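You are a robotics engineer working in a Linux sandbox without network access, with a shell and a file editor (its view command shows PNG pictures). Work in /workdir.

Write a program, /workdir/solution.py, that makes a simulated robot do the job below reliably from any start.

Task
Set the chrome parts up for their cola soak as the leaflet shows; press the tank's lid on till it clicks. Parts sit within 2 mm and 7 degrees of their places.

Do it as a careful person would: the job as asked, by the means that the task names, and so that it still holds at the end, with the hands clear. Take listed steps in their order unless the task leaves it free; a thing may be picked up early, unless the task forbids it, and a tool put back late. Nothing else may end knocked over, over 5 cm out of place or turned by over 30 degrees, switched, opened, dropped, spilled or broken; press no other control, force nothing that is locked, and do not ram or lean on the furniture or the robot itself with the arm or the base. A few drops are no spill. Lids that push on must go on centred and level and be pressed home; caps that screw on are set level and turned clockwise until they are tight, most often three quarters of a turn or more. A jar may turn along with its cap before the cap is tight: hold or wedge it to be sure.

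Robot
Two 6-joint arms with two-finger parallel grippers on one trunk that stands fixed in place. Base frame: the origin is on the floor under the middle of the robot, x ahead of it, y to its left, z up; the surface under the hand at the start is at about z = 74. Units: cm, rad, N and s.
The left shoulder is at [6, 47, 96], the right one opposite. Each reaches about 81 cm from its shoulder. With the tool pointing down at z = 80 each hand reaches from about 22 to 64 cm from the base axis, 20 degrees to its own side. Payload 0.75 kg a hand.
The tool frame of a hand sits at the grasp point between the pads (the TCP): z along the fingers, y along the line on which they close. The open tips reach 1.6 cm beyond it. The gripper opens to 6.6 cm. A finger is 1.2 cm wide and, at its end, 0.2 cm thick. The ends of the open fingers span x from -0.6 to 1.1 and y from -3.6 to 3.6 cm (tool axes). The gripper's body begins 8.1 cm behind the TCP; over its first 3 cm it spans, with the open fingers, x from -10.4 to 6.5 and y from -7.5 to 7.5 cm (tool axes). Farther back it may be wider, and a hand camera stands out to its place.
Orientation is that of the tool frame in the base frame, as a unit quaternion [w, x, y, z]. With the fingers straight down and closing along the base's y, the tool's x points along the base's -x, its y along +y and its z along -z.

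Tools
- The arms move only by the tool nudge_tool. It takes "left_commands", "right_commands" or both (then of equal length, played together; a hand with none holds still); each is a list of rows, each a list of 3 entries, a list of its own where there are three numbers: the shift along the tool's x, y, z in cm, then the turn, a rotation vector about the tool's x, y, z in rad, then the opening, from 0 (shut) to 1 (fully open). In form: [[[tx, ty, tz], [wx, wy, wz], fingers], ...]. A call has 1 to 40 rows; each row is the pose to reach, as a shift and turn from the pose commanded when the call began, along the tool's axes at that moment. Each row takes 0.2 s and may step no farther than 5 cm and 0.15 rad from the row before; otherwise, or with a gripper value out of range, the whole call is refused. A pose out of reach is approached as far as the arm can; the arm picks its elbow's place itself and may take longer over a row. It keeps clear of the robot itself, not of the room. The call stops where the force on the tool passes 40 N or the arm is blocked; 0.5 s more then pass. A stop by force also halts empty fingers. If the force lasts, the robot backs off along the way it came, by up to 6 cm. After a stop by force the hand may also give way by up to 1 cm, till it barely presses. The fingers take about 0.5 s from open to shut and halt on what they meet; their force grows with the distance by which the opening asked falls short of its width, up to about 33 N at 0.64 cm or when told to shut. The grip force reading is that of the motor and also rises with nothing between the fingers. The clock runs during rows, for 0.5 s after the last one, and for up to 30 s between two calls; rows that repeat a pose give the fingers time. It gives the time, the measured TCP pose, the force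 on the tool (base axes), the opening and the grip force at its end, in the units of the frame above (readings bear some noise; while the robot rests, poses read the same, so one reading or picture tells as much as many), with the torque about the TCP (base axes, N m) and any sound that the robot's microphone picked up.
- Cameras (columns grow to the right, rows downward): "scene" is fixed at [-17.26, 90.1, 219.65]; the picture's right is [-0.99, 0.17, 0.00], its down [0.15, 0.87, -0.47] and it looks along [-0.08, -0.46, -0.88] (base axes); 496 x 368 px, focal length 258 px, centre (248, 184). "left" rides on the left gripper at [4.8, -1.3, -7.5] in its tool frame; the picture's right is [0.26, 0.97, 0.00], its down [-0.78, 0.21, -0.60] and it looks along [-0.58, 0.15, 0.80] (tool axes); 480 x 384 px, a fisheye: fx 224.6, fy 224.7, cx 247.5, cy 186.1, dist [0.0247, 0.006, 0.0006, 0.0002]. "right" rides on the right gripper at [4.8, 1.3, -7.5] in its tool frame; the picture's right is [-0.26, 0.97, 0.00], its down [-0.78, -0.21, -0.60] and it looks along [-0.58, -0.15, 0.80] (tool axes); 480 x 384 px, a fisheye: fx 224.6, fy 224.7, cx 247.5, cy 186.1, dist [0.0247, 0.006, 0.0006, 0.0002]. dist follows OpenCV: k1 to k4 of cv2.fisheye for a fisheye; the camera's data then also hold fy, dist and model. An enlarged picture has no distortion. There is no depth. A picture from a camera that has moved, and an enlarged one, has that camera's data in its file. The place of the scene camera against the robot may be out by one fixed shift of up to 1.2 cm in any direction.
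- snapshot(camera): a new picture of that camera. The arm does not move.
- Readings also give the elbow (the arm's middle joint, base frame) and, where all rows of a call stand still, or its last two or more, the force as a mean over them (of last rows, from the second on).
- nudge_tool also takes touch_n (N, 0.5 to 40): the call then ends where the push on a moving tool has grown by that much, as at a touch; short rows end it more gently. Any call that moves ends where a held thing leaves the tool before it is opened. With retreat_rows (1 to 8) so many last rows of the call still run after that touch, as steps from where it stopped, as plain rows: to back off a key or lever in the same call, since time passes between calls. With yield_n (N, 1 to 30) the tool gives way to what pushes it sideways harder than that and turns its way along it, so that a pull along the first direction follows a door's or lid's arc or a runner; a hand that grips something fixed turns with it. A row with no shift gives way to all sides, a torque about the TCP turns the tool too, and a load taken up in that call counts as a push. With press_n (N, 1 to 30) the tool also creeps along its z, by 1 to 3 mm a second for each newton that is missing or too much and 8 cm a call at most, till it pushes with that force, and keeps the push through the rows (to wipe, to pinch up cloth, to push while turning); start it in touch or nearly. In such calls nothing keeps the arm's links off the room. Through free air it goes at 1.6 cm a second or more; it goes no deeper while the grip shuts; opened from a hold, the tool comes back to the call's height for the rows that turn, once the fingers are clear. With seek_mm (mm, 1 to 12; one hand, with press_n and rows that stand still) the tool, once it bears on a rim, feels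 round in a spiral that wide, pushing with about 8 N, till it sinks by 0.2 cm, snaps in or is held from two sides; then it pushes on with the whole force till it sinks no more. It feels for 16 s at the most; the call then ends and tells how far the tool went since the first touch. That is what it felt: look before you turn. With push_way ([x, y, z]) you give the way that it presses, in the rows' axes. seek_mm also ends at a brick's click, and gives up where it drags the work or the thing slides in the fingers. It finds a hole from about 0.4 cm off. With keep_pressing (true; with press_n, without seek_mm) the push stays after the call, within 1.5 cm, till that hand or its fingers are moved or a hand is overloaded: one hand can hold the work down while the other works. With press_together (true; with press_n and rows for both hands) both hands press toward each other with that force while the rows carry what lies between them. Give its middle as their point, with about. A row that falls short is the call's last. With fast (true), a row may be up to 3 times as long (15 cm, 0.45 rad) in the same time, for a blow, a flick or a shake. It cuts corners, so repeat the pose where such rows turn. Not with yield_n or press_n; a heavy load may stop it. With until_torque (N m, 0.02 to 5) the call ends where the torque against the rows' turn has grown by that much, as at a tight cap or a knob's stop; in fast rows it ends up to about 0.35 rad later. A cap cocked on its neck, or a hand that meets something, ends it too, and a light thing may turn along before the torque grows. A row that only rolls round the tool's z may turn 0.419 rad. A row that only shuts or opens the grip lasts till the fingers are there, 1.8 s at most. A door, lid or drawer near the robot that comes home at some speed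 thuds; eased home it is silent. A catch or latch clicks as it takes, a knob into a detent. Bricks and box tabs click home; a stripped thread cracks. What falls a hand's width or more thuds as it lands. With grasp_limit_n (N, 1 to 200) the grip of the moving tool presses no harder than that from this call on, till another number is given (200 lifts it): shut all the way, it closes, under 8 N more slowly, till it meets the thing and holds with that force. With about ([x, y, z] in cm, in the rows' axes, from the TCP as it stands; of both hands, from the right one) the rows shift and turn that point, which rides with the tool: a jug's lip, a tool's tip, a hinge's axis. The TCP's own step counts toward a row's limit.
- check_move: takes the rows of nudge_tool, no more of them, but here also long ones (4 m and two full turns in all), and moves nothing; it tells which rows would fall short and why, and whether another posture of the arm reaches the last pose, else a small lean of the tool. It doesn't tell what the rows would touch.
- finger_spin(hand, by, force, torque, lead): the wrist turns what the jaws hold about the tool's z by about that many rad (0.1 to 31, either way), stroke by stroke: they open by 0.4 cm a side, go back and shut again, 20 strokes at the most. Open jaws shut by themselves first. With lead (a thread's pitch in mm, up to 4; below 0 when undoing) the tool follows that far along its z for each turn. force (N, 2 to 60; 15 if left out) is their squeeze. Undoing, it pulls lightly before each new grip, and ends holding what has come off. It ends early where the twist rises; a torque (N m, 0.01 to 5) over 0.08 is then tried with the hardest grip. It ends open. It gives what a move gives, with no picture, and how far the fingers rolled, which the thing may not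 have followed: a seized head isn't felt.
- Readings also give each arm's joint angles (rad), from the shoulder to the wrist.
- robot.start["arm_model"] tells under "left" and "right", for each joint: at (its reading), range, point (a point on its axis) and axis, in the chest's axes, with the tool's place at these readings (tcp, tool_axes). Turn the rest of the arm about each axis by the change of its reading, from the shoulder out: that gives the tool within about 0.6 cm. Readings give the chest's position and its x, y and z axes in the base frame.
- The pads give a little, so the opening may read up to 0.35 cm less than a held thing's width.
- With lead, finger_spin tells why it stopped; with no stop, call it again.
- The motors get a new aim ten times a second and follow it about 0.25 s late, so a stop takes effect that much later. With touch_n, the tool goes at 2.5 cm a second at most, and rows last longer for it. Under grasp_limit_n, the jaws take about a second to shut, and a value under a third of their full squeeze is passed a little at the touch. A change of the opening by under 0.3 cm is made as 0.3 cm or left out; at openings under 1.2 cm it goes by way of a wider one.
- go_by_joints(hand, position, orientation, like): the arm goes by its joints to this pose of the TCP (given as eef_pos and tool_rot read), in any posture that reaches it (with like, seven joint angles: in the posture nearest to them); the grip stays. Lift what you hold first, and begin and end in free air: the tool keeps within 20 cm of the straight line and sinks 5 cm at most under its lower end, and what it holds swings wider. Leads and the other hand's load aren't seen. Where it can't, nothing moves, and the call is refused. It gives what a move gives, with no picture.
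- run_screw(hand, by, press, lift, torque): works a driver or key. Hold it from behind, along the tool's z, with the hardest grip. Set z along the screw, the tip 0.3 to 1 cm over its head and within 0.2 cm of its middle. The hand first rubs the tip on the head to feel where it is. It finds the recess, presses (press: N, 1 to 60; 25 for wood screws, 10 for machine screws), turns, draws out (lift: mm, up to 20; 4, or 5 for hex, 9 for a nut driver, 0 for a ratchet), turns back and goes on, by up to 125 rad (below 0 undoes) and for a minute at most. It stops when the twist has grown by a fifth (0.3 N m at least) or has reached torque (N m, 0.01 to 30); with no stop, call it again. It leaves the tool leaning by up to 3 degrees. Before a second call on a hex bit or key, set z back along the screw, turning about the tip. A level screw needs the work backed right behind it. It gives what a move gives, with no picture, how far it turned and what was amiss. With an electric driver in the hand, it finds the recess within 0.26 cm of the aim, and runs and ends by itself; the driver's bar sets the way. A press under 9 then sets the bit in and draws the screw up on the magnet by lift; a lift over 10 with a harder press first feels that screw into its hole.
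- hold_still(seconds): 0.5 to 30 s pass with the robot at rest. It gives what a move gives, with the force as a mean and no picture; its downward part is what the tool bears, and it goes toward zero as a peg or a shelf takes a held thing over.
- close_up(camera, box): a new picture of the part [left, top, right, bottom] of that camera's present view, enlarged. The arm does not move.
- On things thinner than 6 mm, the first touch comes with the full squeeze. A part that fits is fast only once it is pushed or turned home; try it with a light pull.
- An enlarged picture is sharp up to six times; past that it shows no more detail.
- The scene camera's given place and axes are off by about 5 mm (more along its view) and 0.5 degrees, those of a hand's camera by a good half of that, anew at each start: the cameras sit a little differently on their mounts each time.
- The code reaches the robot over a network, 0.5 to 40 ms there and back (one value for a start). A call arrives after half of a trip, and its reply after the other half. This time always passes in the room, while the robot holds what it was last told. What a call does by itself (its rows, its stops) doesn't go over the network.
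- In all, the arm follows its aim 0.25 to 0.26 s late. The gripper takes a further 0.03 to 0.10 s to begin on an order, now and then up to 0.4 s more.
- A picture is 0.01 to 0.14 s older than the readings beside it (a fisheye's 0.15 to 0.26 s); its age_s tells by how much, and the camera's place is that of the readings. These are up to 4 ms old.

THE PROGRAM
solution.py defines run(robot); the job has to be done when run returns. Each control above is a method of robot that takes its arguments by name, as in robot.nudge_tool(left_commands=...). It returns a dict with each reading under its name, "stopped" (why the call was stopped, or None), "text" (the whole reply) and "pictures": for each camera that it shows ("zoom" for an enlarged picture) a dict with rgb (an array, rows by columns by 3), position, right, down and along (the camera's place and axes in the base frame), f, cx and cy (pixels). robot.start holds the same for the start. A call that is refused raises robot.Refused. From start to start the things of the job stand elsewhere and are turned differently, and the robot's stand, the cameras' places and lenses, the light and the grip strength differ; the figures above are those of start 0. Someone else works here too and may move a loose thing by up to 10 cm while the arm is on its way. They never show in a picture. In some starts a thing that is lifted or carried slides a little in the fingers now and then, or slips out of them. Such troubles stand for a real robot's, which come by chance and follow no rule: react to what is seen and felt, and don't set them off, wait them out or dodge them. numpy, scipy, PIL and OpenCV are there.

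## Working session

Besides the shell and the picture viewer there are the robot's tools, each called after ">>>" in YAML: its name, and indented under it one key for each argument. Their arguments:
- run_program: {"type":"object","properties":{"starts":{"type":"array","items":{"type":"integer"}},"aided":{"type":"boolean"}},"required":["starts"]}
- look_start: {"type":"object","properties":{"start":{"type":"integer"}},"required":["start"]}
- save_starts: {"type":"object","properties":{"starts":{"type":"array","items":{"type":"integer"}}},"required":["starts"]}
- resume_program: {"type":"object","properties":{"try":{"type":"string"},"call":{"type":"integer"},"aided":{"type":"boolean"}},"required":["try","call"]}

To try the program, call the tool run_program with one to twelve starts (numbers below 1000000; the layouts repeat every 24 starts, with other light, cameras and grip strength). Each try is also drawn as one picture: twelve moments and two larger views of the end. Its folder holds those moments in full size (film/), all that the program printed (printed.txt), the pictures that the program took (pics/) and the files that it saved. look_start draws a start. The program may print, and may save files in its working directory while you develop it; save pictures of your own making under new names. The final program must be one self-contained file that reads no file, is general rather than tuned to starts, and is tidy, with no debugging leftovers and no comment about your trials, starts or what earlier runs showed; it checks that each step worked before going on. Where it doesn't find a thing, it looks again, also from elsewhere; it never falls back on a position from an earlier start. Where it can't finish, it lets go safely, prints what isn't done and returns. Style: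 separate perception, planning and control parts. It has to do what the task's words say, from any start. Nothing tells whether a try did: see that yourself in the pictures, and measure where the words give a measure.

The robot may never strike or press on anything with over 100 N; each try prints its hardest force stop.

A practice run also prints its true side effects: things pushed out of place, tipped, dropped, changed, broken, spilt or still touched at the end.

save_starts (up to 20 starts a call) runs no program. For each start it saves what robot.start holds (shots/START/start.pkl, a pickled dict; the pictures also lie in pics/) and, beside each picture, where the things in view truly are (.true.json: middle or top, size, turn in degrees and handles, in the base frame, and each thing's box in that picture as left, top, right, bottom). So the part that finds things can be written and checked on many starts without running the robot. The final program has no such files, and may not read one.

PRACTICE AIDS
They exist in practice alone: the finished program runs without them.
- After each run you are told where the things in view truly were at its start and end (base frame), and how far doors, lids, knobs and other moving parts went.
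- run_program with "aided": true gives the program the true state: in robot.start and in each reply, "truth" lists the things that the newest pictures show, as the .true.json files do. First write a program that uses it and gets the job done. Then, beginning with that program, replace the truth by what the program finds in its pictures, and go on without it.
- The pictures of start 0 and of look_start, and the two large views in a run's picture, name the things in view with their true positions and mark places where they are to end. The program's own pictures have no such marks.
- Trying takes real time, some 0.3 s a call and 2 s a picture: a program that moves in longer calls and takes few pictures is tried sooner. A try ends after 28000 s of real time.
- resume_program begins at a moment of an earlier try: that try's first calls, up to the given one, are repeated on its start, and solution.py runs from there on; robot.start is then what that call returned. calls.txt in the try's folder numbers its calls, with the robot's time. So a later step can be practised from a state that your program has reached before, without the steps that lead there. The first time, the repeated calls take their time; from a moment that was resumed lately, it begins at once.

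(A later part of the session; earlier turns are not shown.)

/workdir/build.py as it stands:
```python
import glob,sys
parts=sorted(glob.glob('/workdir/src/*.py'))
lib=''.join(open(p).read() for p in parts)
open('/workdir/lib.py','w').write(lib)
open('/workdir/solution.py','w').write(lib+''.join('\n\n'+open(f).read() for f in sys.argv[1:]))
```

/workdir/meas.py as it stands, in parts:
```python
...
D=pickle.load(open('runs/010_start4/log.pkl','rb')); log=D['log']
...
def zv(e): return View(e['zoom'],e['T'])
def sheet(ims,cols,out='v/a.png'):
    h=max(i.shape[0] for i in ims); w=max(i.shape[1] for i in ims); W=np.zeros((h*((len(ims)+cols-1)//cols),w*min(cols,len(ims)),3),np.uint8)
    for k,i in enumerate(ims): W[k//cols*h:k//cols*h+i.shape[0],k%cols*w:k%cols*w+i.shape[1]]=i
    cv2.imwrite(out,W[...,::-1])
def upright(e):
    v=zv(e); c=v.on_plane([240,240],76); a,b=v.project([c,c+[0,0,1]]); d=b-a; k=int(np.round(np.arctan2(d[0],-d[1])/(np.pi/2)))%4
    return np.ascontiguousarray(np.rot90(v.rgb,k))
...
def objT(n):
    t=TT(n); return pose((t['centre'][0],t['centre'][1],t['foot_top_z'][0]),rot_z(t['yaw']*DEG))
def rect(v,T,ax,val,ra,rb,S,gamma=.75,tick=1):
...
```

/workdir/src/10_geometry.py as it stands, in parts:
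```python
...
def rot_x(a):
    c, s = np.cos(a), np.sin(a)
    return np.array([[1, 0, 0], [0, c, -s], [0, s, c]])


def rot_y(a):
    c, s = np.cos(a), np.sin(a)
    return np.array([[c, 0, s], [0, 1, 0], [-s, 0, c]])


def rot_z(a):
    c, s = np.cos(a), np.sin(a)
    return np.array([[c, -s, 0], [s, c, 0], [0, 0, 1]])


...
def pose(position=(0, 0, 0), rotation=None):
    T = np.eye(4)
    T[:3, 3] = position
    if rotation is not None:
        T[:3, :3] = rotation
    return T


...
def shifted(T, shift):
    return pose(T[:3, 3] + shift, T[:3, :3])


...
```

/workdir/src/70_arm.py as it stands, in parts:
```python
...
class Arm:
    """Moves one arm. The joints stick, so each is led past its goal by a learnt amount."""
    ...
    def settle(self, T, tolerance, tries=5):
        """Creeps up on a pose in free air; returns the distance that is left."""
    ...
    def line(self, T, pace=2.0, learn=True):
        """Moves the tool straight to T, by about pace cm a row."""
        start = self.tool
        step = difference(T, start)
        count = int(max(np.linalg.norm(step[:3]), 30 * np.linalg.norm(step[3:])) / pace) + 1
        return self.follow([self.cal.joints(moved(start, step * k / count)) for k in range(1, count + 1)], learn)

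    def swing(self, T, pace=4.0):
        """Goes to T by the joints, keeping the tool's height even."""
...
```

```bash
cd /workdir; cat src/50_kin.py src/70_arm.py; cat dev_meas.py; cat meas.py; cat mont.py; cat layouts.py
```

```text
# ======================================================================================
# Planning: the arm's kinematics and calibration
# ======================================================================================

JOINTS = [0, 1, 3, 4, 5, 6]  # the model's third joint is fixed


class Kinematics:
    """Forward and inverse kinematics of one arm in the base frame."""

    def __init__(self, model, chest):
        points = np.array(model['point'], float)
        upper = points[3] - points[1]
        self.shoulder = points[1] + chest
        self.upper = np.linalg.norm(upper)
        self.fore = np.linalg.norm(points[5] - points[3])
        self.hand = np.linalg.norm(model['tcp'] - points[5])
        self.bend = np.arccos(upper[2] / self.upper) - model['at'][1]
        self.sign = np.sign(model['axis'][0][2])
        self.limits = np.array(model['range'], float)[JOINTS]

    def chain(self, q):
        """The tool's pose, and each joint's axis and a point on it."""
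        turn = rot_z(self.sign * q[0])
        elbow = self.shoulder + turn @ rot_y(q[1] + self.bend)[:, 2] * self.upper
        fore = turn @ rot_y(q[1] + q[2])
        wrist = elbow + fore[:, 2] * self.fore
        rolled = fore @ rot_z(self.sign * q[3])
        R = rolled @ rot_y(q[4]) @ rot_z(self.sign * q[5])
        axes = np.array([self.sign * UP, turn[:, 1], turn[:, 1], self.sign * fore[:, 2], rolled[:, 1],
                         self.sign * R[:, 2]])
        return (pose(wrist + R[:, 2] * self.hand, R), axes,
                np.array([self.shoulder, self.shoulder, elbow, wrist, wrist, wrist]))

    def forward(self, q):
        return self.chain(q)[0]

    def jacobian(self, q, point=None):
        T, axes, points = self.chain(q)
        return np.hstack([np.cross(axes, (T[:3, 3] if point is None else point) - points), axes]).T

    def inverse(self, T):
        """Joint angles (elbow up, wrist bent down) for a pose; out of reach they give the stretched arm."""
        d = T[:3, 3] - self.hand * T[:3, 2] - self.shoulder
        span, azimuth = np.linalg.norm(d), np.arctan2(d[1], d[0])
        elbow = np.arccos(np.clip((span ** 2 - self.upper ** 2 - self.fore ** 2) / (2 * self.upper * self.fore), -1, 1))
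        lean = np.arccos(d[2] / span) - np.arctan2(self.fore * np.sin(elbow), self.upper + self.fore * np.cos(elbow))
        M = (rot_z(azimuth) @ rot_y(lean + elbow)).T @ T[:3, :3]
        return np.array([self.sign * azimuth, lean - self.bend, elbow + self.bend,
                         self.sign * np.arctan2(M[1, 2], M[0, 2]), np.arccos(np.clip(M[2, 2], -1, 1)),
                         self.sign * np.arctan2(M[2, 1], -M[2, 0])])


def camera_mount(side):
    """The hand camera's nominal pose in the tool frame."""
    s = 1 if side == 'left' else -1
    axes = np.array([[0.26 * s, 0.97, 0], [-0.78, 0.21 * s, -0.60], [-0.58, 0.15 * s, 0.80]]).T
    return pose((4.8, -1.3 * s, -7.5), Rotation.from_matrix(axes).as_matrix())


class Calibration:
    """Kalman filter that turns an arm's joint readings into true poses in the world frame.

    State: lasting joint offsets, passing joint offsets, the shoulder's shift, the camera mount's error."""

    PASSING = np.array([0.4, 0.3, 0.4, 0.6, 0.5, 0.7]) * DEG

    def __init__(self, kinematics, side):
        self.kin = kinematics
        self.nominal_mount = camera_mount(side)
        self.x = np.zeros(21)
        self.P = np.diag(np.r_[np.array([1.5, 1.5, 2, 3, 3, 3.5]) * DEG, self.PASSING, 1.0, 1.0, 0.3,
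                               [0.25] * 3, [0.3 * DEG] * 3] ** 2)
        self.last_q = None

    @property
    def offsets(self):
        return self.x[:6] + self.x[6:12]

    @property
    def mount(self):
        return moved(self.nominal_mount, self.x[15:])

    def tool(self, q):
        return shifted(self.kin.forward(q + self.offsets), self.x[12:15])

    def camera(self, q):
        return self.tool(q) @ self.mount

    def joints(self, T):
        """The readings at which the tool truly stands at T."""
        return self.kin.inverse(shifted(T, -self.x[12:15])) - self.offsets

    def advance(self, q):
        """Lets the passing offsets fade with the way that the joints have gone."""
        if self.last_q is not None:
            keep = np.exp(-np.linalg.norm((q - self.last_q) * [2, 1, 1, 1, 1, 0.5]) / 1.5)
            fade = np.ones(21)
            fade[6:12] = keep
            self.x *= fade
            self.P *= np.outer(fade, fade)
            self.P[6:12, 6:12] += np.diag(self.PASSING ** 2) * (1 - keep ** 2 + 0.002)
        self.last_q = q

    def _sensitivity(self, q):
        J = self.kin.jacobian(q + self.offsets, self.camera(q)[:3, 3] - self.x[12:15])
        return np.hstack([J, J, np.eye(6)[:, :3], np.kron(np.eye(2), self.tool(q)[:3, :3])])

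    def camera_spread(self, q):
        """Covariance of camera(q)."""
        H = self._sensitivity(q)
        return H @ self.P @ H.T

    def _correct(self, H, error, noise):
        gain = self.P @ H.T @ np.linalg.inv(H @ self.P @ H.T + noise)
        self.x = self.x + gain @ error
        self.P = self.P - gain @ H @ self.P
        self.P = (self.P + self.P.T) / 2

    def see_camera(self, q, T, noise):
        """Takes in a measured pose of the camera."""
        x0, P0 = self.x, self.P
        for _ in range(3):
            H = self._sensitivity(q)
            error = difference(T, self.camera(q)) + H @ (self.x - x0)
            self.x, self.P = x0, P0
            self._correct(H, error, noise)

    def see_mount(self, mount, noise):
        """Takes in a measured pose of the camera in the tool frame."""
        self._correct(np.eye(21)[15:], difference(mount, self.mount), noise)


# ======================================================================================
# Control: one arm
# ======================================================================================

FULL_OPENING = 6.6


class Arm:
    """Moves one arm. The joints stick, so each is led past its goal by a learnt amount."""

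    LEAD = np.array([[-4, -34, -19, -4, -9, -5], [4, -3, 6, 4, 8, 5]]) * 1e-3  # going down, going up

    def __init__(self, robot, side):
        self.robot, self.side = robot, side
        self.kin = Kinematics(robot.start['arm_model'][side], np.round(robot.start['chest position'], 1))
        self.cal = Calibration(self.kin, side)
        self.lead = self.LEAD.copy()
        self.gap = FULL_OPENING
        self.read(robot.start)
        self.aim = self.kin.forward(self.q)

    def read(self, reply):
        """Takes the readings from a reply; the finer reading of the position sharpens the joint angles."""
        q = np.array(reply[self.side + '_joint angles'], float)[JOINTS]
        J = self.kin.jacobian(q)[:3]
        miss = reply[self.side + '_eef_pos'] - self.kin.forward(q)[:3, 3]
        self.q = q + J.T @ np.linalg.solve(J @ J.T + 300 * np.eye(3), miss)
        self.opening = reply[self.side + '_opening']
        self.force = np.array(reply[self.side + '_force'], float)
        self.reply = reply
        self.cal.advance(self.q)

    @property
    def tool(self):
        return self.cal.tool(self.q)

    def send(self, aims, gaps=None, **options):
        """Plays commanded poses (base frame) as rows, filling in rows where a step is too long."""
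        gaps = [self.gap] * len(aims) if gaps is None else gaps
        rows, last = [], self.aim
        for aim, gap in zip(aims, gaps):
            step = difference(aim, last)
            count = int(max(np.linalg.norm(step[:3]) / 4.8, np.linalg.norm(step[3:]) / 0.145)) + 1
            rows += [(moved(last, step * k / count), gap) for k in range(1, count + 1)]
            last = aim
        for first in range(0, len(rows), 40):
            part = rows[first:first + 40]
            local = [(inv(self.aim) @ aim, gap) for aim, gap in part]
            commands = [[T[:3, 3].tolist(), rot_log(T[:3, :3]).tolist(), float(np.clip(gap / FULL_OPENING, 0, 1))]
                        for T, gap in local]
            reply = self.robot.nudge_tool(**{self.side + '_commands': commands}, **options)
            self.read(reply)
            self.aim, self.gap = part[-1]
            if reply['stopped'] or 'out of reach' in reply['text']:
                self.aim = self.kin.forward(self.q + self.lead.mean(0))
                return reply['stopped'] or 'out of reach'
        return None

    def follow(self, path, learn=True, rest=1):
        """Follows joint readings row by row; returns why the arm stopped short, or None."""
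        aims, last, way = [], self.q, np.zeros(6)
        for q in path:
            moving = abs(q - last) > 4e-4
            way = np.where(moving, np.sign(q - last), way)
            last = np.where(moving, q, last)
            command = q + self.lead.mean(0) + way * (self.lead[1] - self.lead[0]) / 2
            aims.append(self.kin.forward(command))
        stopped = self.send(aims + aims[-1:] * rest)
        if learn and not stopped:
            for j in np.nonzero(way)[0]:
                side = int(way[j] > 0)
                self.lead[side, j] = np.clip(command[j] - self.q[j], *(self.LEAD[side, j] + [-0.035, 0.035]))
        return stopped

    def settle(self, T, tolerance, tries=5):
        """Creeps up on a pose in free air; returns the distance that is left."""
        for attempt in range(tries + 1):
            miss = difference(T, self.tool)
            left = max(np.linalg.norm(miss[:3] * [1, 1, 0.5]), 4 * np.linalg.norm(miss[3:]))
            if left < tolerance or attempt == tries:
                return left
            goal = self.cal.joints(T)
            effect = abs(goal - self.q) * np.maximum(np.linalg.norm(self.kin.jacobian(self.q)[:3], axis=0), 6)
            self.follow([np.where(effect > 0.3 * tolerance, goal, self.q)])

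    def line(self, T, pace=2.0, learn=True):
        """Moves the tool straight to T, by about pace cm a row."""
        start = self.tool
        step = difference(T, start)
        count = int(max(np.linalg.norm(step[:3]), 30 * np.linalg.norm(step[3:])) / pace) + 1
        return self.follow([self.cal.joints(moved(start, step * k / count)) for k in range(1, count + 1)], learn)

    def swing(self, T, pace=4.0):
        """Goes to T by the joints, keeping the tool's height even."""
        start, goal = self.q, self.cal.joints(T)
        z0 = self.tool[2, 3]
        count = int(max(np.linalg.norm(T[:3, 3] - self.tool[:3, 3]), 30 * abs(goal - start).max()) / pace * 1.3) + 2
        path = []
        for s in (1 - np.cos(np.pi * np.arange(1, count + 1) / count)) / 2:
            via = self.cal.tool(start + (goal - start) * s)
            via[2, 3] = max(via[2, 3], z0 + (T[2, 3] - z0) * s)
            path.append(self.cal.joints(via))
        return self.follow(path)

    def grip(self, gap, **options):
        return self.send([self.aim] * 3, [gap] * 3, **options)
import pickle
LOG=[]
def TT(r,name): return [t for t in r['truth'] if t['name'].endswith(name)]
def shot(arm,origin,rough=False,target=None,half=None,tag=''):
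    arm.read(arm.robot.hold_still(seconds=.5))
    pic=arm.robot.snapshot(camera=arm.side)['pictures'][arm.side]; v=View(pic,arm.cal.camera(arm.q)); pre=v.T
    g=fit_grid(v,origin,rough)
    if g: arm.cal.see_camera(arm.q,g[0],np.linalg.inv(g[1])*1.0+np.diag([.02]*3+[.0005]*3)**2); v.T=arm.cal.camera(arm.q)
    e=dict(side=arm.side,tag=tag,wide=pic,T=v.T,grid=g,q=arm.q,pre=pre,tool=arm.tool,opening=arm.opening)
    if target is not None:
        u,w=v.project(target); h=min(half*v.f[0]/np.linalg.norm(v.T[:3,3]-target),min(u,w,480-u,384-w))
        e['zoom']=arm.robot.close_up(camera=arm.side,box=[int(u-h),int(w-h),int(u+h),int(w+h)])['pictures']['zoom']
    LOG.append(e); return v
def lookpose(arm,target,az,el,dist,up=15):
    "camera at target+dist*(az,el); cheapest roll"
    d=-np.array([np.cos(el*DEG)*np.cos(az*DEG),np.cos(el*DEG)*np.sin(az*DEG),np.sin(el*DEG)]); best=None
    x=unit(np.cross(d,[0.01,0,1.])); R0=np.stack([x,np.cross(d,x),d],1)
    for r in np.arange(0,360,10)*DEG:
        T=pose(target-d*dist,R0@rot_z(r)@rot_x(-up*DEG))@inv(arm.cal.mount); q=arm.cal.joints(T)
        low=apply(T,[[0,4,1.6],[0,-4,1.6],[0,7.5,-7.5],[0,-7.5,-7.5],[-10.5,0,-9],[6,0,-7]])
        if q[2]<.55 or not .3<q[4]<2.1 or abs(q[3])>1.6 or abs(q[5])>2.9 or low[:,2].min()<81.5 or low[:,0].max()>69 or low[:,0].min()<22: continue
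        c=abs(q[3])+.2*abs(q[5])+tilt_of(T@pose(rotation=rot_x(np.pi)))
        if best is None or c<best[0]: best=c,T
def run(robot):
    L,R=Arm(robot,'left'),Arm(robot,'right'); s=robot.start; yc=TT(s,'tank')[0]['centre'][1]; O=(39.8,yc); errs=[]
    D=rot_y(np.pi)
    for a,g in((L,1),(R,-1)): a.swing(pose((30,32*g,102),rot_z(-g*.5)@D)); shot(a,O,True)
    for a,g,names in((L,1,('rack','rim','grille','tank')),(R,-1,('bumper','funnel','lid','tank'))):
        a.swing(pose((42,15*g,95),rot_z(-g*.7)@D)); shot(a,O,True)
        for n in names:
            t=TT(s,n)[-1]; c=np.array(t['centre']); size=max(t['size'])
            for az,el in ((180,85),(180,55),(180,30),(90*g,35),(135*g,45),(0,65),(-90*g,60)):
                if n in('grille','bumper') and el<40: az+=t['yaw']+90
                for dist in ((17,20,24,28) if size>12 else (15,18,22,26)):
                    T=lookpose(a,c,az,el,dist)
                    if T is not None: break
                if T is None: continue
                hi=max(a.tool[2,3],T[2,3],90)
                a.line(shifted(a.tool,[0,0,hi-a.tool[2,3]]),4); st=a.swing(shifted(T,[0,0,hi-T[2,3]])); st=st or a.line(T,3)
                e0=difference(T,a.tool)[:3]; e=[a.settle(T,.05,1) for k in range(4)]; errs.append([np.linalg.norm(e0)]+e)
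                if st: print(n,az,el,st)
                shot(a,O,False,c,size*.62+.6,f'{n} {az:.0f} {el}')
        a.line(shifted(a.tool,[0,0,95-a.tool[2,3]]),4); a.swing(pose((28,35*g,102),rot_z(-g*.5)@D))
        print(a.lead*1000, np.degrees(a.cal.x[:6]), a.cal.x[12:18])
    print(np.round(np.percentile(errs,[50,80,100],axis=0),3))
    pickle.dump(dict(log=LOG,truth=s['truth']),open('log.pkl','wb'))
from lib import *
import pickle
np.set_printoptions(precision=2,suppress=True,linewidth=200)
D=pickle.load(open('runs/010_start4/log.pkl','rb')); log=D['log']
def TT(n): return [t for t in D['truth'] if t['name'].endswith(n)][-1]
def zv(e): return View(e['zoom'],e['T'])
def sheet(ims,cols,out='v/a.png'):
    h=max(i.shape[0] for i in ims); w=max(i.shape[1] for i in ims); W=np.zeros((h*((len(ims)+cols-1)//cols),w*min(cols,len(ims)),3),np.uint8)
    for k,i in enumerate(ims): W[k//cols*h:k//cols*h+i.shape[0],k%cols*w:k%cols*w+i.shape[1]]=i
    cv2.imwrite(out,W[...,::-1])
def upright(e):
    v=zv(e); c=v.on_plane([240,240],76); a,b=v.project([c,c+[0,0,1]]); d=b-a; k=int(np.round(np.arctan2(d[0],-d[1])/(np.pi/2)))%4
    return np.ascontiguousarray(np.rot90(v.rgb,k))
if __name__=='__main__':
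    ims=[]
    for i,e in enumerate(log):
        if 'zoom' not in e: continue
        im=cv2.resize(upright(e),(240,240),interpolation=cv2.INTER_AREA); cv2.putText(im,f"{i} {e['tag']} {'' if e['grid'] else 'NOGRID'}",(2,12),0,.42,(255,255,0),1); ims.append(im)
    sheet(ims,8)
    d=np.array([difference(e['T'],e['pre']) for e in log if 'zoom' in e and e['grid']]); print(d.std(0)*np.r_[[10]*3,[57]*3])
def objT(n):
    t=TT(n); return pose((t['centre'][0],t['centre'][1],t['foot_top_z'][0]),rot_z(t['yaw']*DEG))
def rect(v,T,ax,val,ra,rb,S,gamma=.75,tick=1):
    "plane: coordinate ax fixed at val; other two as horizontal, vertical"
    o=[k for k in range(3) if k!=ax]; a,b=np.meshgrid(np.arange(ra[0],ra[1],1/S),np.arange(rb[1],rb[0],-1/S)); P=np.zeros(a.shape+(3,)); P[...,o[0]]=a; P[...,o[1]]=b; P[...,ax]=val
    uv=v.project(apply(T,P)).astype(np.float32); im=cv2.remap(v.rgb,uv[...,0],uv[...,1],cv2.INTER_CUBIC); im=(255*(im/255.)**gamma).astype(np.uint8)
    for k in np.arange(-20,20,tick):
        x=int(round((k-ra[0])*S)); y=int(round((rb[1]-k)*S))
        if 0<=x<im.shape[1]: im[::5,x]=(255,0,0); cv2.putText(im,f'{k:g}',(x+1,im.shape[0]-3),0,.35,(255,255,255),1)
        if 0<=y<im.shape[0]: im[y,::5]=(255,0,0); cv2.putText(im,f'{k:g}',(0,y-1),0,.35,(255,255,255),1)
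    return im
import sys
from PIL import Image, ImageDraw
def mont(files,out,cols=3,scale=1.0,rot=0,label=True):
    ims=[Image.open(f).convert('RGB') for f in files]
    if rot: ims=[i.rotate(rot,expand=True) for i in ims]
    if scale!=1: ims=[i.resize((int(i.width*scale),int(i.height*scale)),Image.LANCZOS) for i in ims]
    w=max(i.width for i in ims);h=max(i.height for i in ims)
    W=Image.new('RGB',(w*min(cols,len(ims)),h*((len(ims)+cols-1)//cols)))
    for k,i in enumerate(ims):
        if label: ImageDraw.Draw(i).text((2,2),files[k].split('/')[-1][:-4],fill=(255,255,0))
        W.paste(i,(k%cols*w,k//cols*h))
    W.save(out)
if __name__=='__main__':
    mont(sys.argv[4:],'v/a.png',int(sys.argv[1]),float(sys.argv[2]),int(sys.argv[3]))
import json,pickle,glob,numpy as np,cv2
def things(s):
    out={}
    for f in glob.glob(f'/workdir/shots/{s}/pics/*.true.json'):
        for x in json.load(open(f))['things']: out[(x['name'],tuple(x['centre']))]=x
    return list(out.values())
if __name__=='__main__':
    W=np.full((4*300,6*320,3),255,np.uint8)
    for s in range(24):
        t=things(s); st=pickle.load(open(f'shots/{s}/start.pkl','rb'))
        ox,oy=(s%6)*320+160,(s//6)*300+330
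        def px(x,y): return (int(ox-y*3.2),int(oy-x*3.2))
        txt=[]
        for x in t:
            n=x['name'].split()[-1]
            if 'size' not in x or 'yaw' not in x: continue
            c,sn=np.cos(np.radians(x['yaw'])),np.sin(np.radians(x['yaw'])); a,b=x['size'][0]/2,x['size'][1]/2
            P=[px(x['centre'][0]+c*u-sn*v,x['centre'][1]+sn*u+c*v) for u,v in((a,b),(-a,b),(-a,-b),(a,-b))]
            col={'rack':(0,200,230),'lid':(255,0,0),'funnel':(0,0,255),'tank':(100,150,100),'board':(0,160,0),'rim':(0,0,0),'grille':(200,0,200),'bumper':(0,100,200),'stand':(100,160,200)}.get(n,(180,180,180))
            cv2.polylines(W,[np.array(P)],True,col,2 if x.get('tilt',0)>20 else 1)
            if n in('rack','grille','bumper'): cv2.line(W,px(*x['centre'][:2]),px(x['centre'][0]+sn*3,x['centre'][1]-c*3),col,1)
            if x.get('tilt',0)>0 and n!='leaflet': txt.append(f"{n} t{x['tilt']} z{x['centre'][2]}")
            if n=='tank': txt.append(f"tank {x['centre']} {x['yaw']}")
        for sh in (47,-47): cv2.ellipse(W,px(6,sh),(int(58*3.2),)*2,0,270 if sh>0 else 200,340 if sh>0 else 270,(200,200,200),1)
        cv2.putText(W,str(s),(ox-150,oy-300),0,0.7,(0,0,0),2)
        print(s,txt,st['left_eef_pos'],st['right_eef_pos'],st['pictures']['scene']['position'],st['pictures']['scene']['f'],st['pictures']['left']['f'],st['chest position'])
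    cv2.imwrite('v/a.png',W)
```

```bash
cd /workdir; ls start0/pics; ls runs; cat start0/pics/000_scene.true.json 2>/dev/null | head -50; python3 - <<'E'
from meas import *
ims=[upright(log[i]) for i in (39,40,41,42,43,44)]
sheet(ims,3)
print([log[i]['tag'] for i in range(39,49)])
for t in D['truth']: print(t)
E
```

```text
000_left.json
000_left.png
000_right.json
000_right.png
000_scene.json
000_scene.png
002_start0
003_start0
004_start0
005_start0
007_start0
008_start0
008_start9
009_start0
010_start4
['lid 180 85', 'lid 180 55', 'lid 180 30', 'lid -90 35', 'lid -135 45', 'lid 90 60', 'tank 180 55', 'tank 180 30', 'tank -90 35', 'tank -135 45']
{'name': 'yellow soak rack', 'centre': [59.3, 23.5, 76.9], 'size': [15.0, 11.0, 4.6], 'yaw': -90.0, 'tilt': 0, 'foot_top_z': [74.6, 79.2]}
{'name': 'large chrome rim', 'centre': [50.7, 35.1, 75.5], 'size': [3.6, 3.4, 1.8], 'yaw': -15.0, 'tilt': 0, 'foot_top_z': [74.6, 76.4]}
{'name': 'large chrome rim', 'centre': [42.4, 20.4, 75.5], 'size': [3.6, 3.4, 1.8], 'yaw': 116.0, 'tilt': 0, 'foot_top_z': [74.6, 76.4]}
{'name': 'large chrome grille', 'centre': [41.6, 13.6, 76.1], 'size': [7.6, 1.2, 3.0], 'yaw': 14.0, 'tilt': 0, 'foot_top_z': [74.6, 77.6]}
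{'name': 'long chrome bumper', 'centre': [35.9, -2.2, 75.8], 'size': [11.2, 1.4, 2.7], 'yaw': -153.0, 'tilt': 5, 'foot_top_z': [74.0, 77.6]}
{'name': 'small red funnel', 'centre': [36.6, -16.3, 76.5], 'size': [5.4, 5.4, 5.1], 'yaw': 47.0, 'tilt': 0, 'foot_top_z': [74.0, 79.1]}
{'name': 'blue tank lid', 'centre': [58.0, -24.4, 76.0], 'size': [17.1, 13.1, 2.8], 'yaw': -4.0, 'tilt': 0, 'foot_top_z': [74.6, 77.4]}
{'name': 'wooden funnel stand', 'centre': [45.3, -20.5, 75.6], 'size': [4.8, 4.6, 2.0], 'yaw': -90.0, 'tilt': 0, 'foot_top_z': [74.6, 76.6]}
{'name': 'shipping label', 'centre': [45.5, -43.0, 81.5], 'size': [7.6, 11.4, 0.0], 'yaw': -90.0, 'tilt': 0, 'foot_top_z': [81.4, 81.6]}
{'name': 'glass soak tank', 'centre': [57.8, 1.0, 77.7], 'size': [16.4, 12.4, 6.2], 'yaw': -90.0, 'tilt': 0, 'foot_top_z': [74.6, 80.8]}
{'name': 'label feeder', 'centre': [48.1, -43.0, 77.7], 'size': [12.0, 11.8, 7.5], 'yaw': -90.0, 'tilt': 0, 'foot_top_z': [74.0, 81.5]}
```

View /workdir/v/a.png

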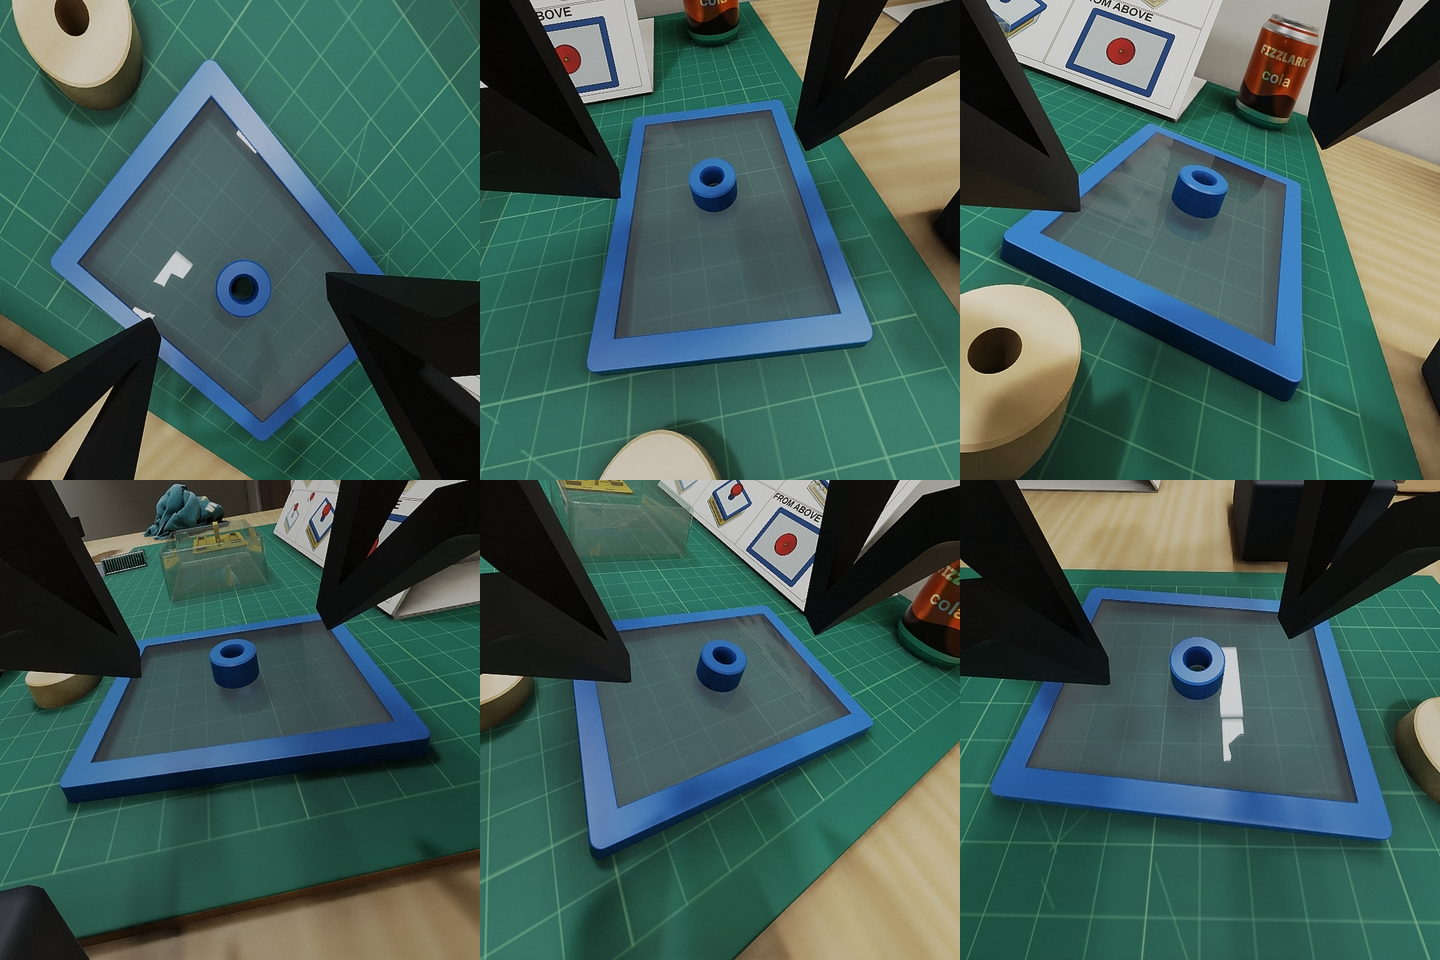

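View /workdir/start0/pics/000_scene.png

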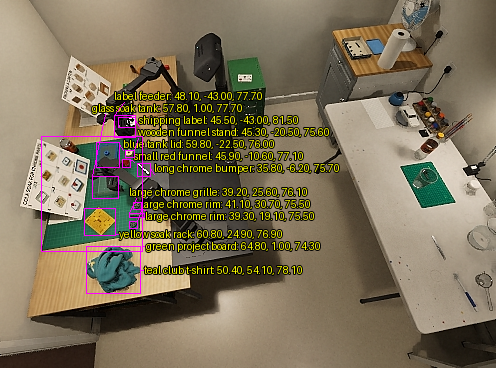

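```bash
cd /workdir; python3 - <<'E'
from meas import *
T=objT('lid')
ims=[rect(zv(log[39]),T,2,1.3,(-9.5,9.5),(-7.5,7.5),36), rect(zv(log[44]),T,2,1.3,(-9.5,9.5),(-7.5,7.5),36),
 rect(zv(log[42]),T,1,-6.55,(-9.5,9.5),(-1,3),36),rect(zv(log[41]),T,0,-8.55,(-9.5,9.5),(-1,3),36)]
sheet(ims,2)
ims=[rect(zv(log[i]),T,2,2.8,(-2,2),(-2,2),80,tick=.5) for i in (39,44,40,43)]+[rect(zv(log[42]),T,1,0,(-2,2),(0,4),80,tick=.5),rect(zv(log[41]),T,0,0,(-2,2),(0,4),80,tick=.5)]
sheet(ims,3,'v/b.png')
E
```

```text
(no output)
```

View /workdir/v/a.png

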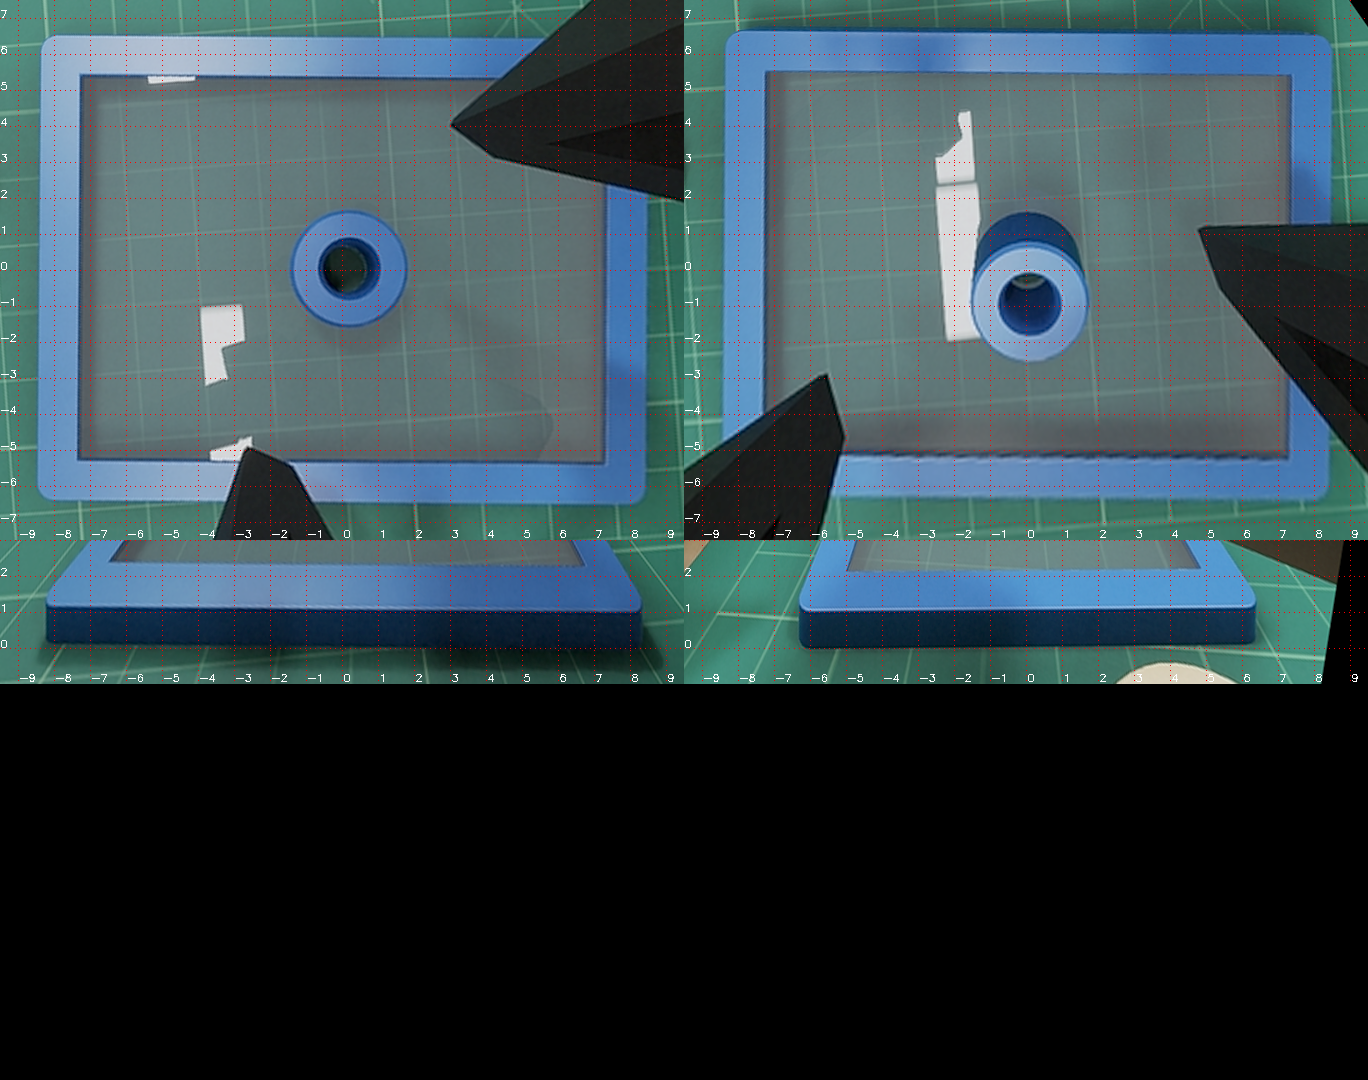

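View /workdir/v/b.png

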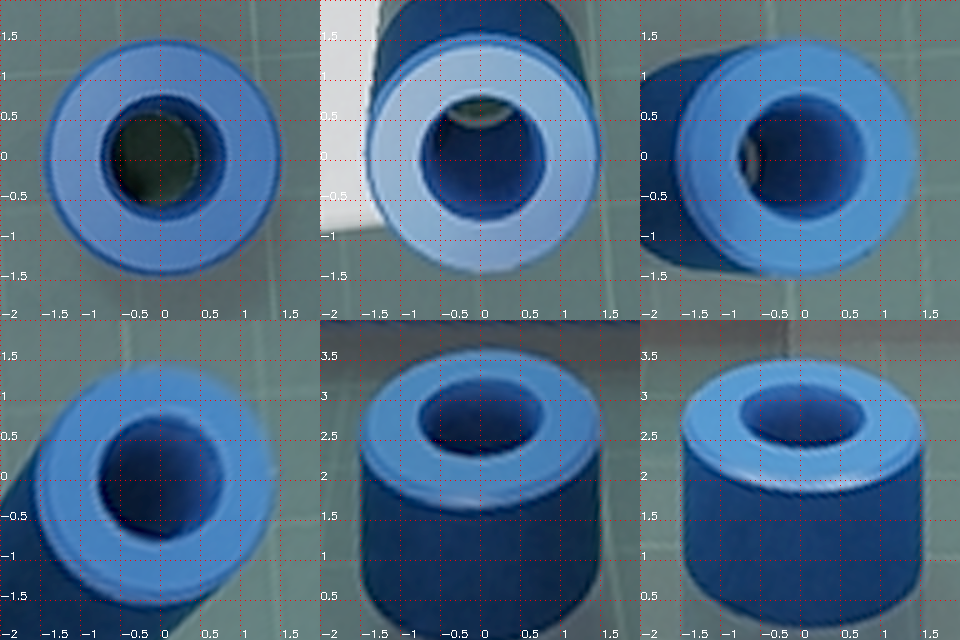

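```bash
cd /workdir; python3 - <<'E'
from meas import *
T=objT('tank')
ims=[(255*(upright(log[i])/255.)**.75).astype(np.uint8) for i in (22,23,24,25,26,45)]
sheet(ims,3)
print([(log[i]['tag'],log[i]['T'][:3,3]) for i in (22,23,24,25,26,45,46,47,48)])
ims=[rect(zv(log[i]),T,2,6.2,(-9.5,9.5),(-7.5,7.5),36) for i in (22,23,26,45)]
sheet(ims,2,'v/b.png')
E
```

```text
[('tank 180 85', array([56.39,  1.07, 94.77])), ('tank 180 55', array([48.1 ,  0.94, 91.58])), ('tank 180 30', array([43.1 ,  0.95, 86.41])), ('tank 90 35', array([57.99, 17.3 , 89.56])), ('tank 135 45', array([49.34,  9.58, 90.05])), ('tank 180 55', array([46.26,  1.12, 94.08])), ('tank 180 30', array([43.14,  0.92, 86.19])), ('tank -90 35', array([ 57.94, -15.48,  89.33])), ('tank -135 45', array([49.27, -7.48, 89.66]))]
```

View /workdir/v/a.png

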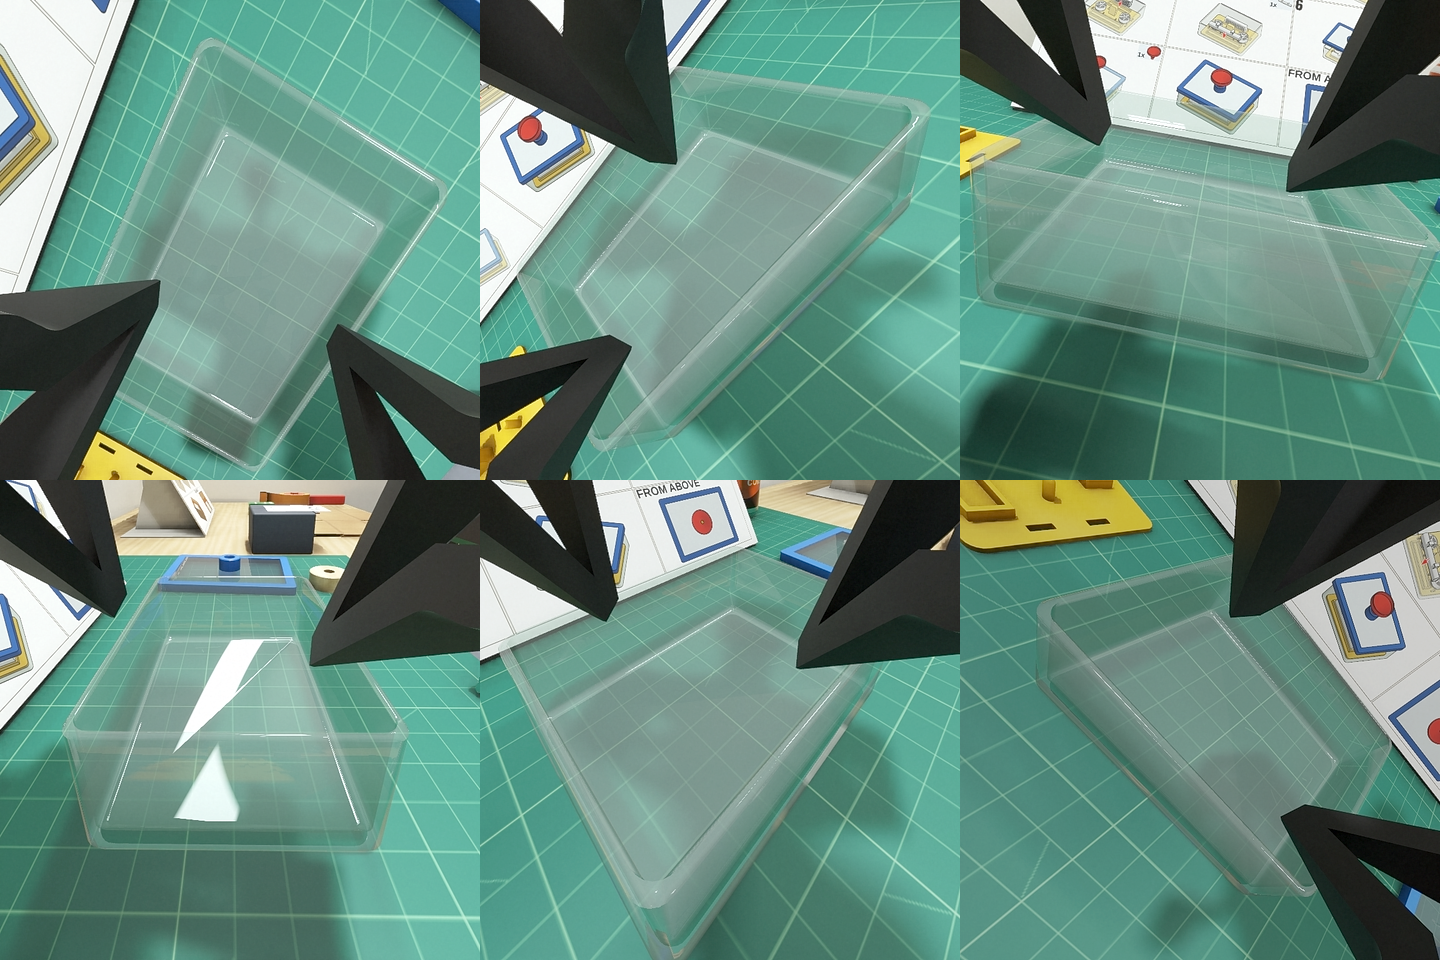

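View /workdir/v/b.png

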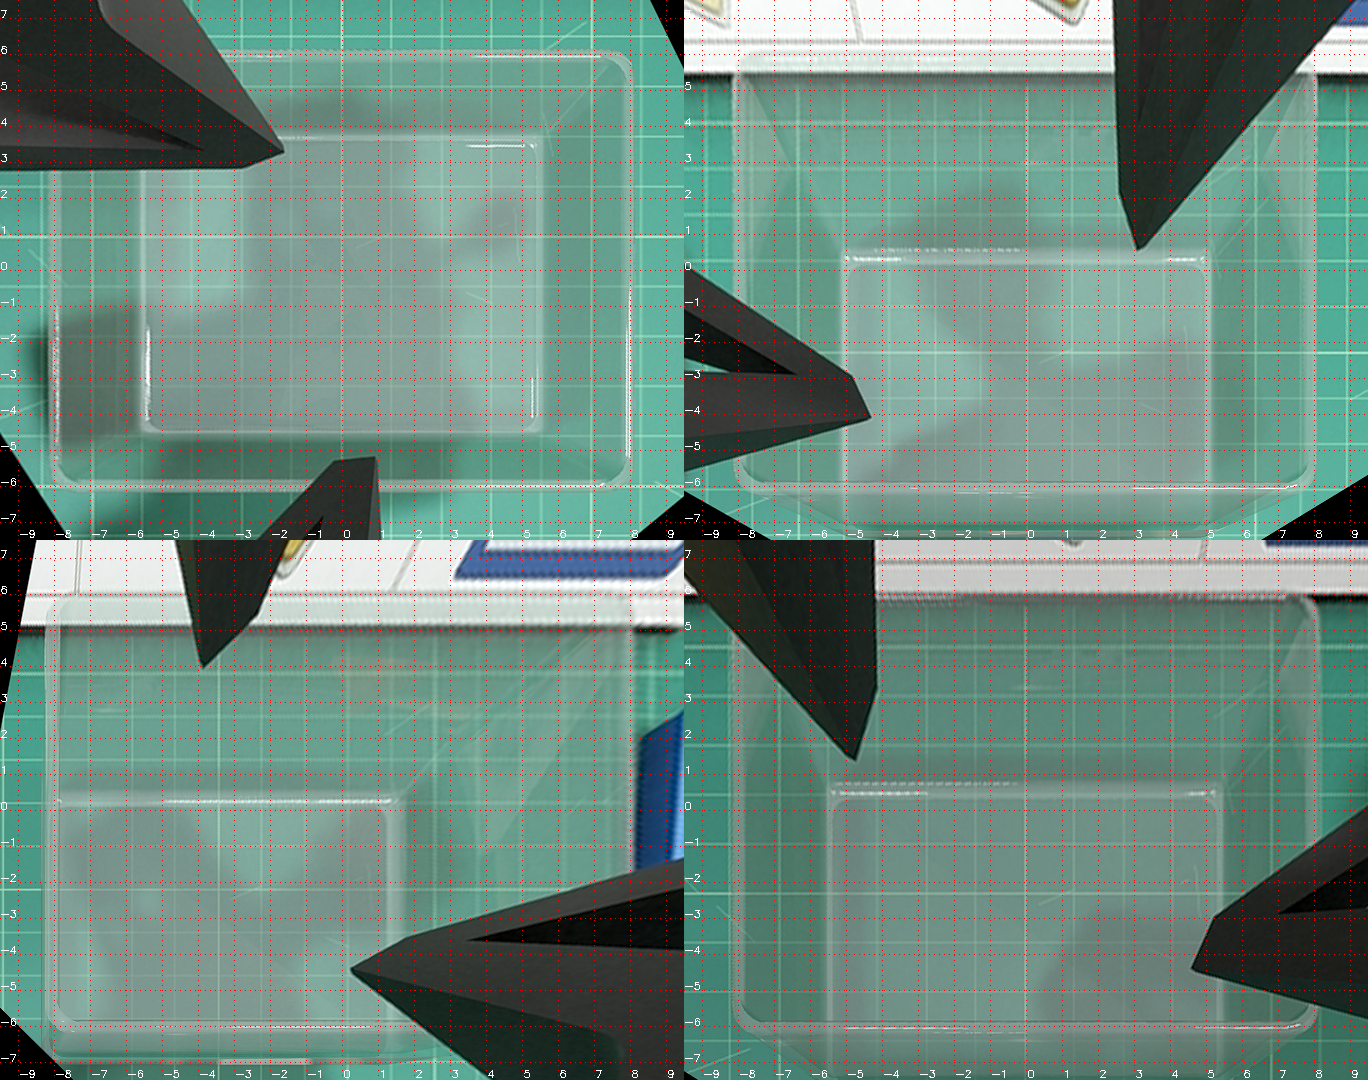

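```bash
cd /workdir
cat > dev_ctl.py <<'E'
import pickle
def run(robot):
    L=Arm(robot,'left'); log=[]
    orig=L.send
    def send(aims,gaps=None,**o):
        q0=L.q; r=orig(aims,gaps,**o); log.append(dict(tag=tag,aims=aims,q0=q0,q=L.q,text=L.reply['text'],lead=L.lead.copy(),force=L.force,t=L.reply['t'],r=r)); return r
    L.send=send
    D=rot_y(np.pi); rng=np.random.default_rng(0)
    H=pose((42,8,90),rot_x(-.15)@rot_z(1.57)@D)
    for k in range(7):
        tag='home'; L.swing(shifted(H,[0,0,4])); L.line(H,1)
        tag='settle'; L.settle(H,.03,4)
        for j in range(3):
            tag='small'; T=shifted(H,np.r_[rng.normal(0,.2,2),0]); L.settle(T,.03,4)
        tag='away'
        L.swing(pose((rng.uniform(30,50),rng.uniform(15,40),rng.uniform(92,100)),rot_z(rng.uniform(-2.5,1.5))@D))
    pickle.dump(log,open('ctl.pkl','wb'))
    print(log[0]['text'])
E
python3 build.py dev_ctl.py
```

```text
(no output)
```

>>> run_program:
  starts: [4]

```text
start 4: the program ran to its end; ended at 195 s after 135 calls; force stops 0; side effects: none; picture: runs/011_start4/film.png
truly, at the start (base frame, cm): yellow soak rack middle [59.3, 23.5, 76.9], turned -90.0 degrees; large chrome rim middle [50.7, 35.1, 75.5], turned -15.0 degrees; large chrome rim middle [42.4, 20.4, 75.5], turned 116.0 degrees; large chrome grille middle [41.6, 13.6, 76.1], turned 14.0 degrees; long chrome bumper middle [35.9, -2.2, 75.8], turned -153.0 degrees; small red funnel middle [36.6, -16.3, 76.5], turned 47.0 degrees; blue tank lid middle [58.0, -24.4, 76.0], turned -4.0 degrees; wooden funnel stand middle [45.3, -20.5, 75.6], turned -90.0 degrees; shipping label middle [45.5, -43.0, 81.5], turned -90.0 degrees; glass soak tank middle [57.8, 1.0, 77.7], turned -90.0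 degrees; label feeder middle [48.1, -43.0, 77.7], turned -90.0 degrees
truly, at the end (base frame, cm): yellow soak rack middle [59.3, 23.5, 76.9], turned -90.0 degrees; large chrome rim middle [50.7, 35.1, 75.5], turned -15.0 degrees; large chrome rim middle [42.4, 20.4, 75.5], turned 116.0 degrees; large chrome grille middle [41.6, 13.6, 76.1], turned 14.0 degrees; long chrome bumper middle [35.9, -2.2, 75.8], turned -153.0 degrees; small red funnel middle [36.6, -16.3, 76.5], turned 47.0 degrees; blue tank lid middle [58.0, -24.4, 76.0], turned -4.0 degrees; teal club t-shirt middle [50.5, 54.1, 78.1], its own corners (two of the hem, then the upper outer ends) [[36.9, 58.5, 74.2], [50.5, 55.9, 74.1], [41.9, 46.4, 74.3], [43.5, 62.0, 74.1]], the middle of its top edge [64.4, 53.2, 74.9], 13% lying open; wooden funnel stand middle [45.3, -20.5, 75.6], turned -90.0 degrees; shipping label middle [45.5, -43.0, 81.5], turned -90.0 degrees; glass soak tank middle [57.8, 1.0, 77.7], turned -90.0 degrees; label feeder middle [48.1, -43.0, 77.7], turned -90.0 degrees
t: 4.7
left_eef_pos: [42.35, 7.79, 94.9]
left_tool_rot: [0.055, 0.707, -0.702, 0.066]
left_force: [-3.2, 3.5, -0.2]
left_moment: [0.08, 0.06, -0.02]
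left_opening: 6.6
left_grasp_force: 0.0
left_joint angles: [0.782, 0.56, 0.0, 1.133, 0.113, 1.316, 2.339]
left_elbow: [20.89, 32.19, 118.18]
right_eef_pos: [32.23, -14.33, 105.28]
right_tool_rot: [-0.005, -0.002, 1.0, -0.007]
right_force: [1.7, 0.2, 0.7]
right_moment: [-0.04, 0.06, -0.01]
right_opening: 6.6
right_grasp_force: 0.0
right_joint angles: [0.894, 0.216, 0.0, 1.312, 0.0, 1.628, 0.888]
right_elbow: [13.7, -37.39, 123.99]
left joints allow a turn about the tool's z of: [5.411, -0.698]
chest position: [-0.01, -0.0, 96.0]
chest axes: [[1.0, 0.0, 0.0], [0.0, 1.0, 0.0], [0.0, 0.0, 1.0]]
```

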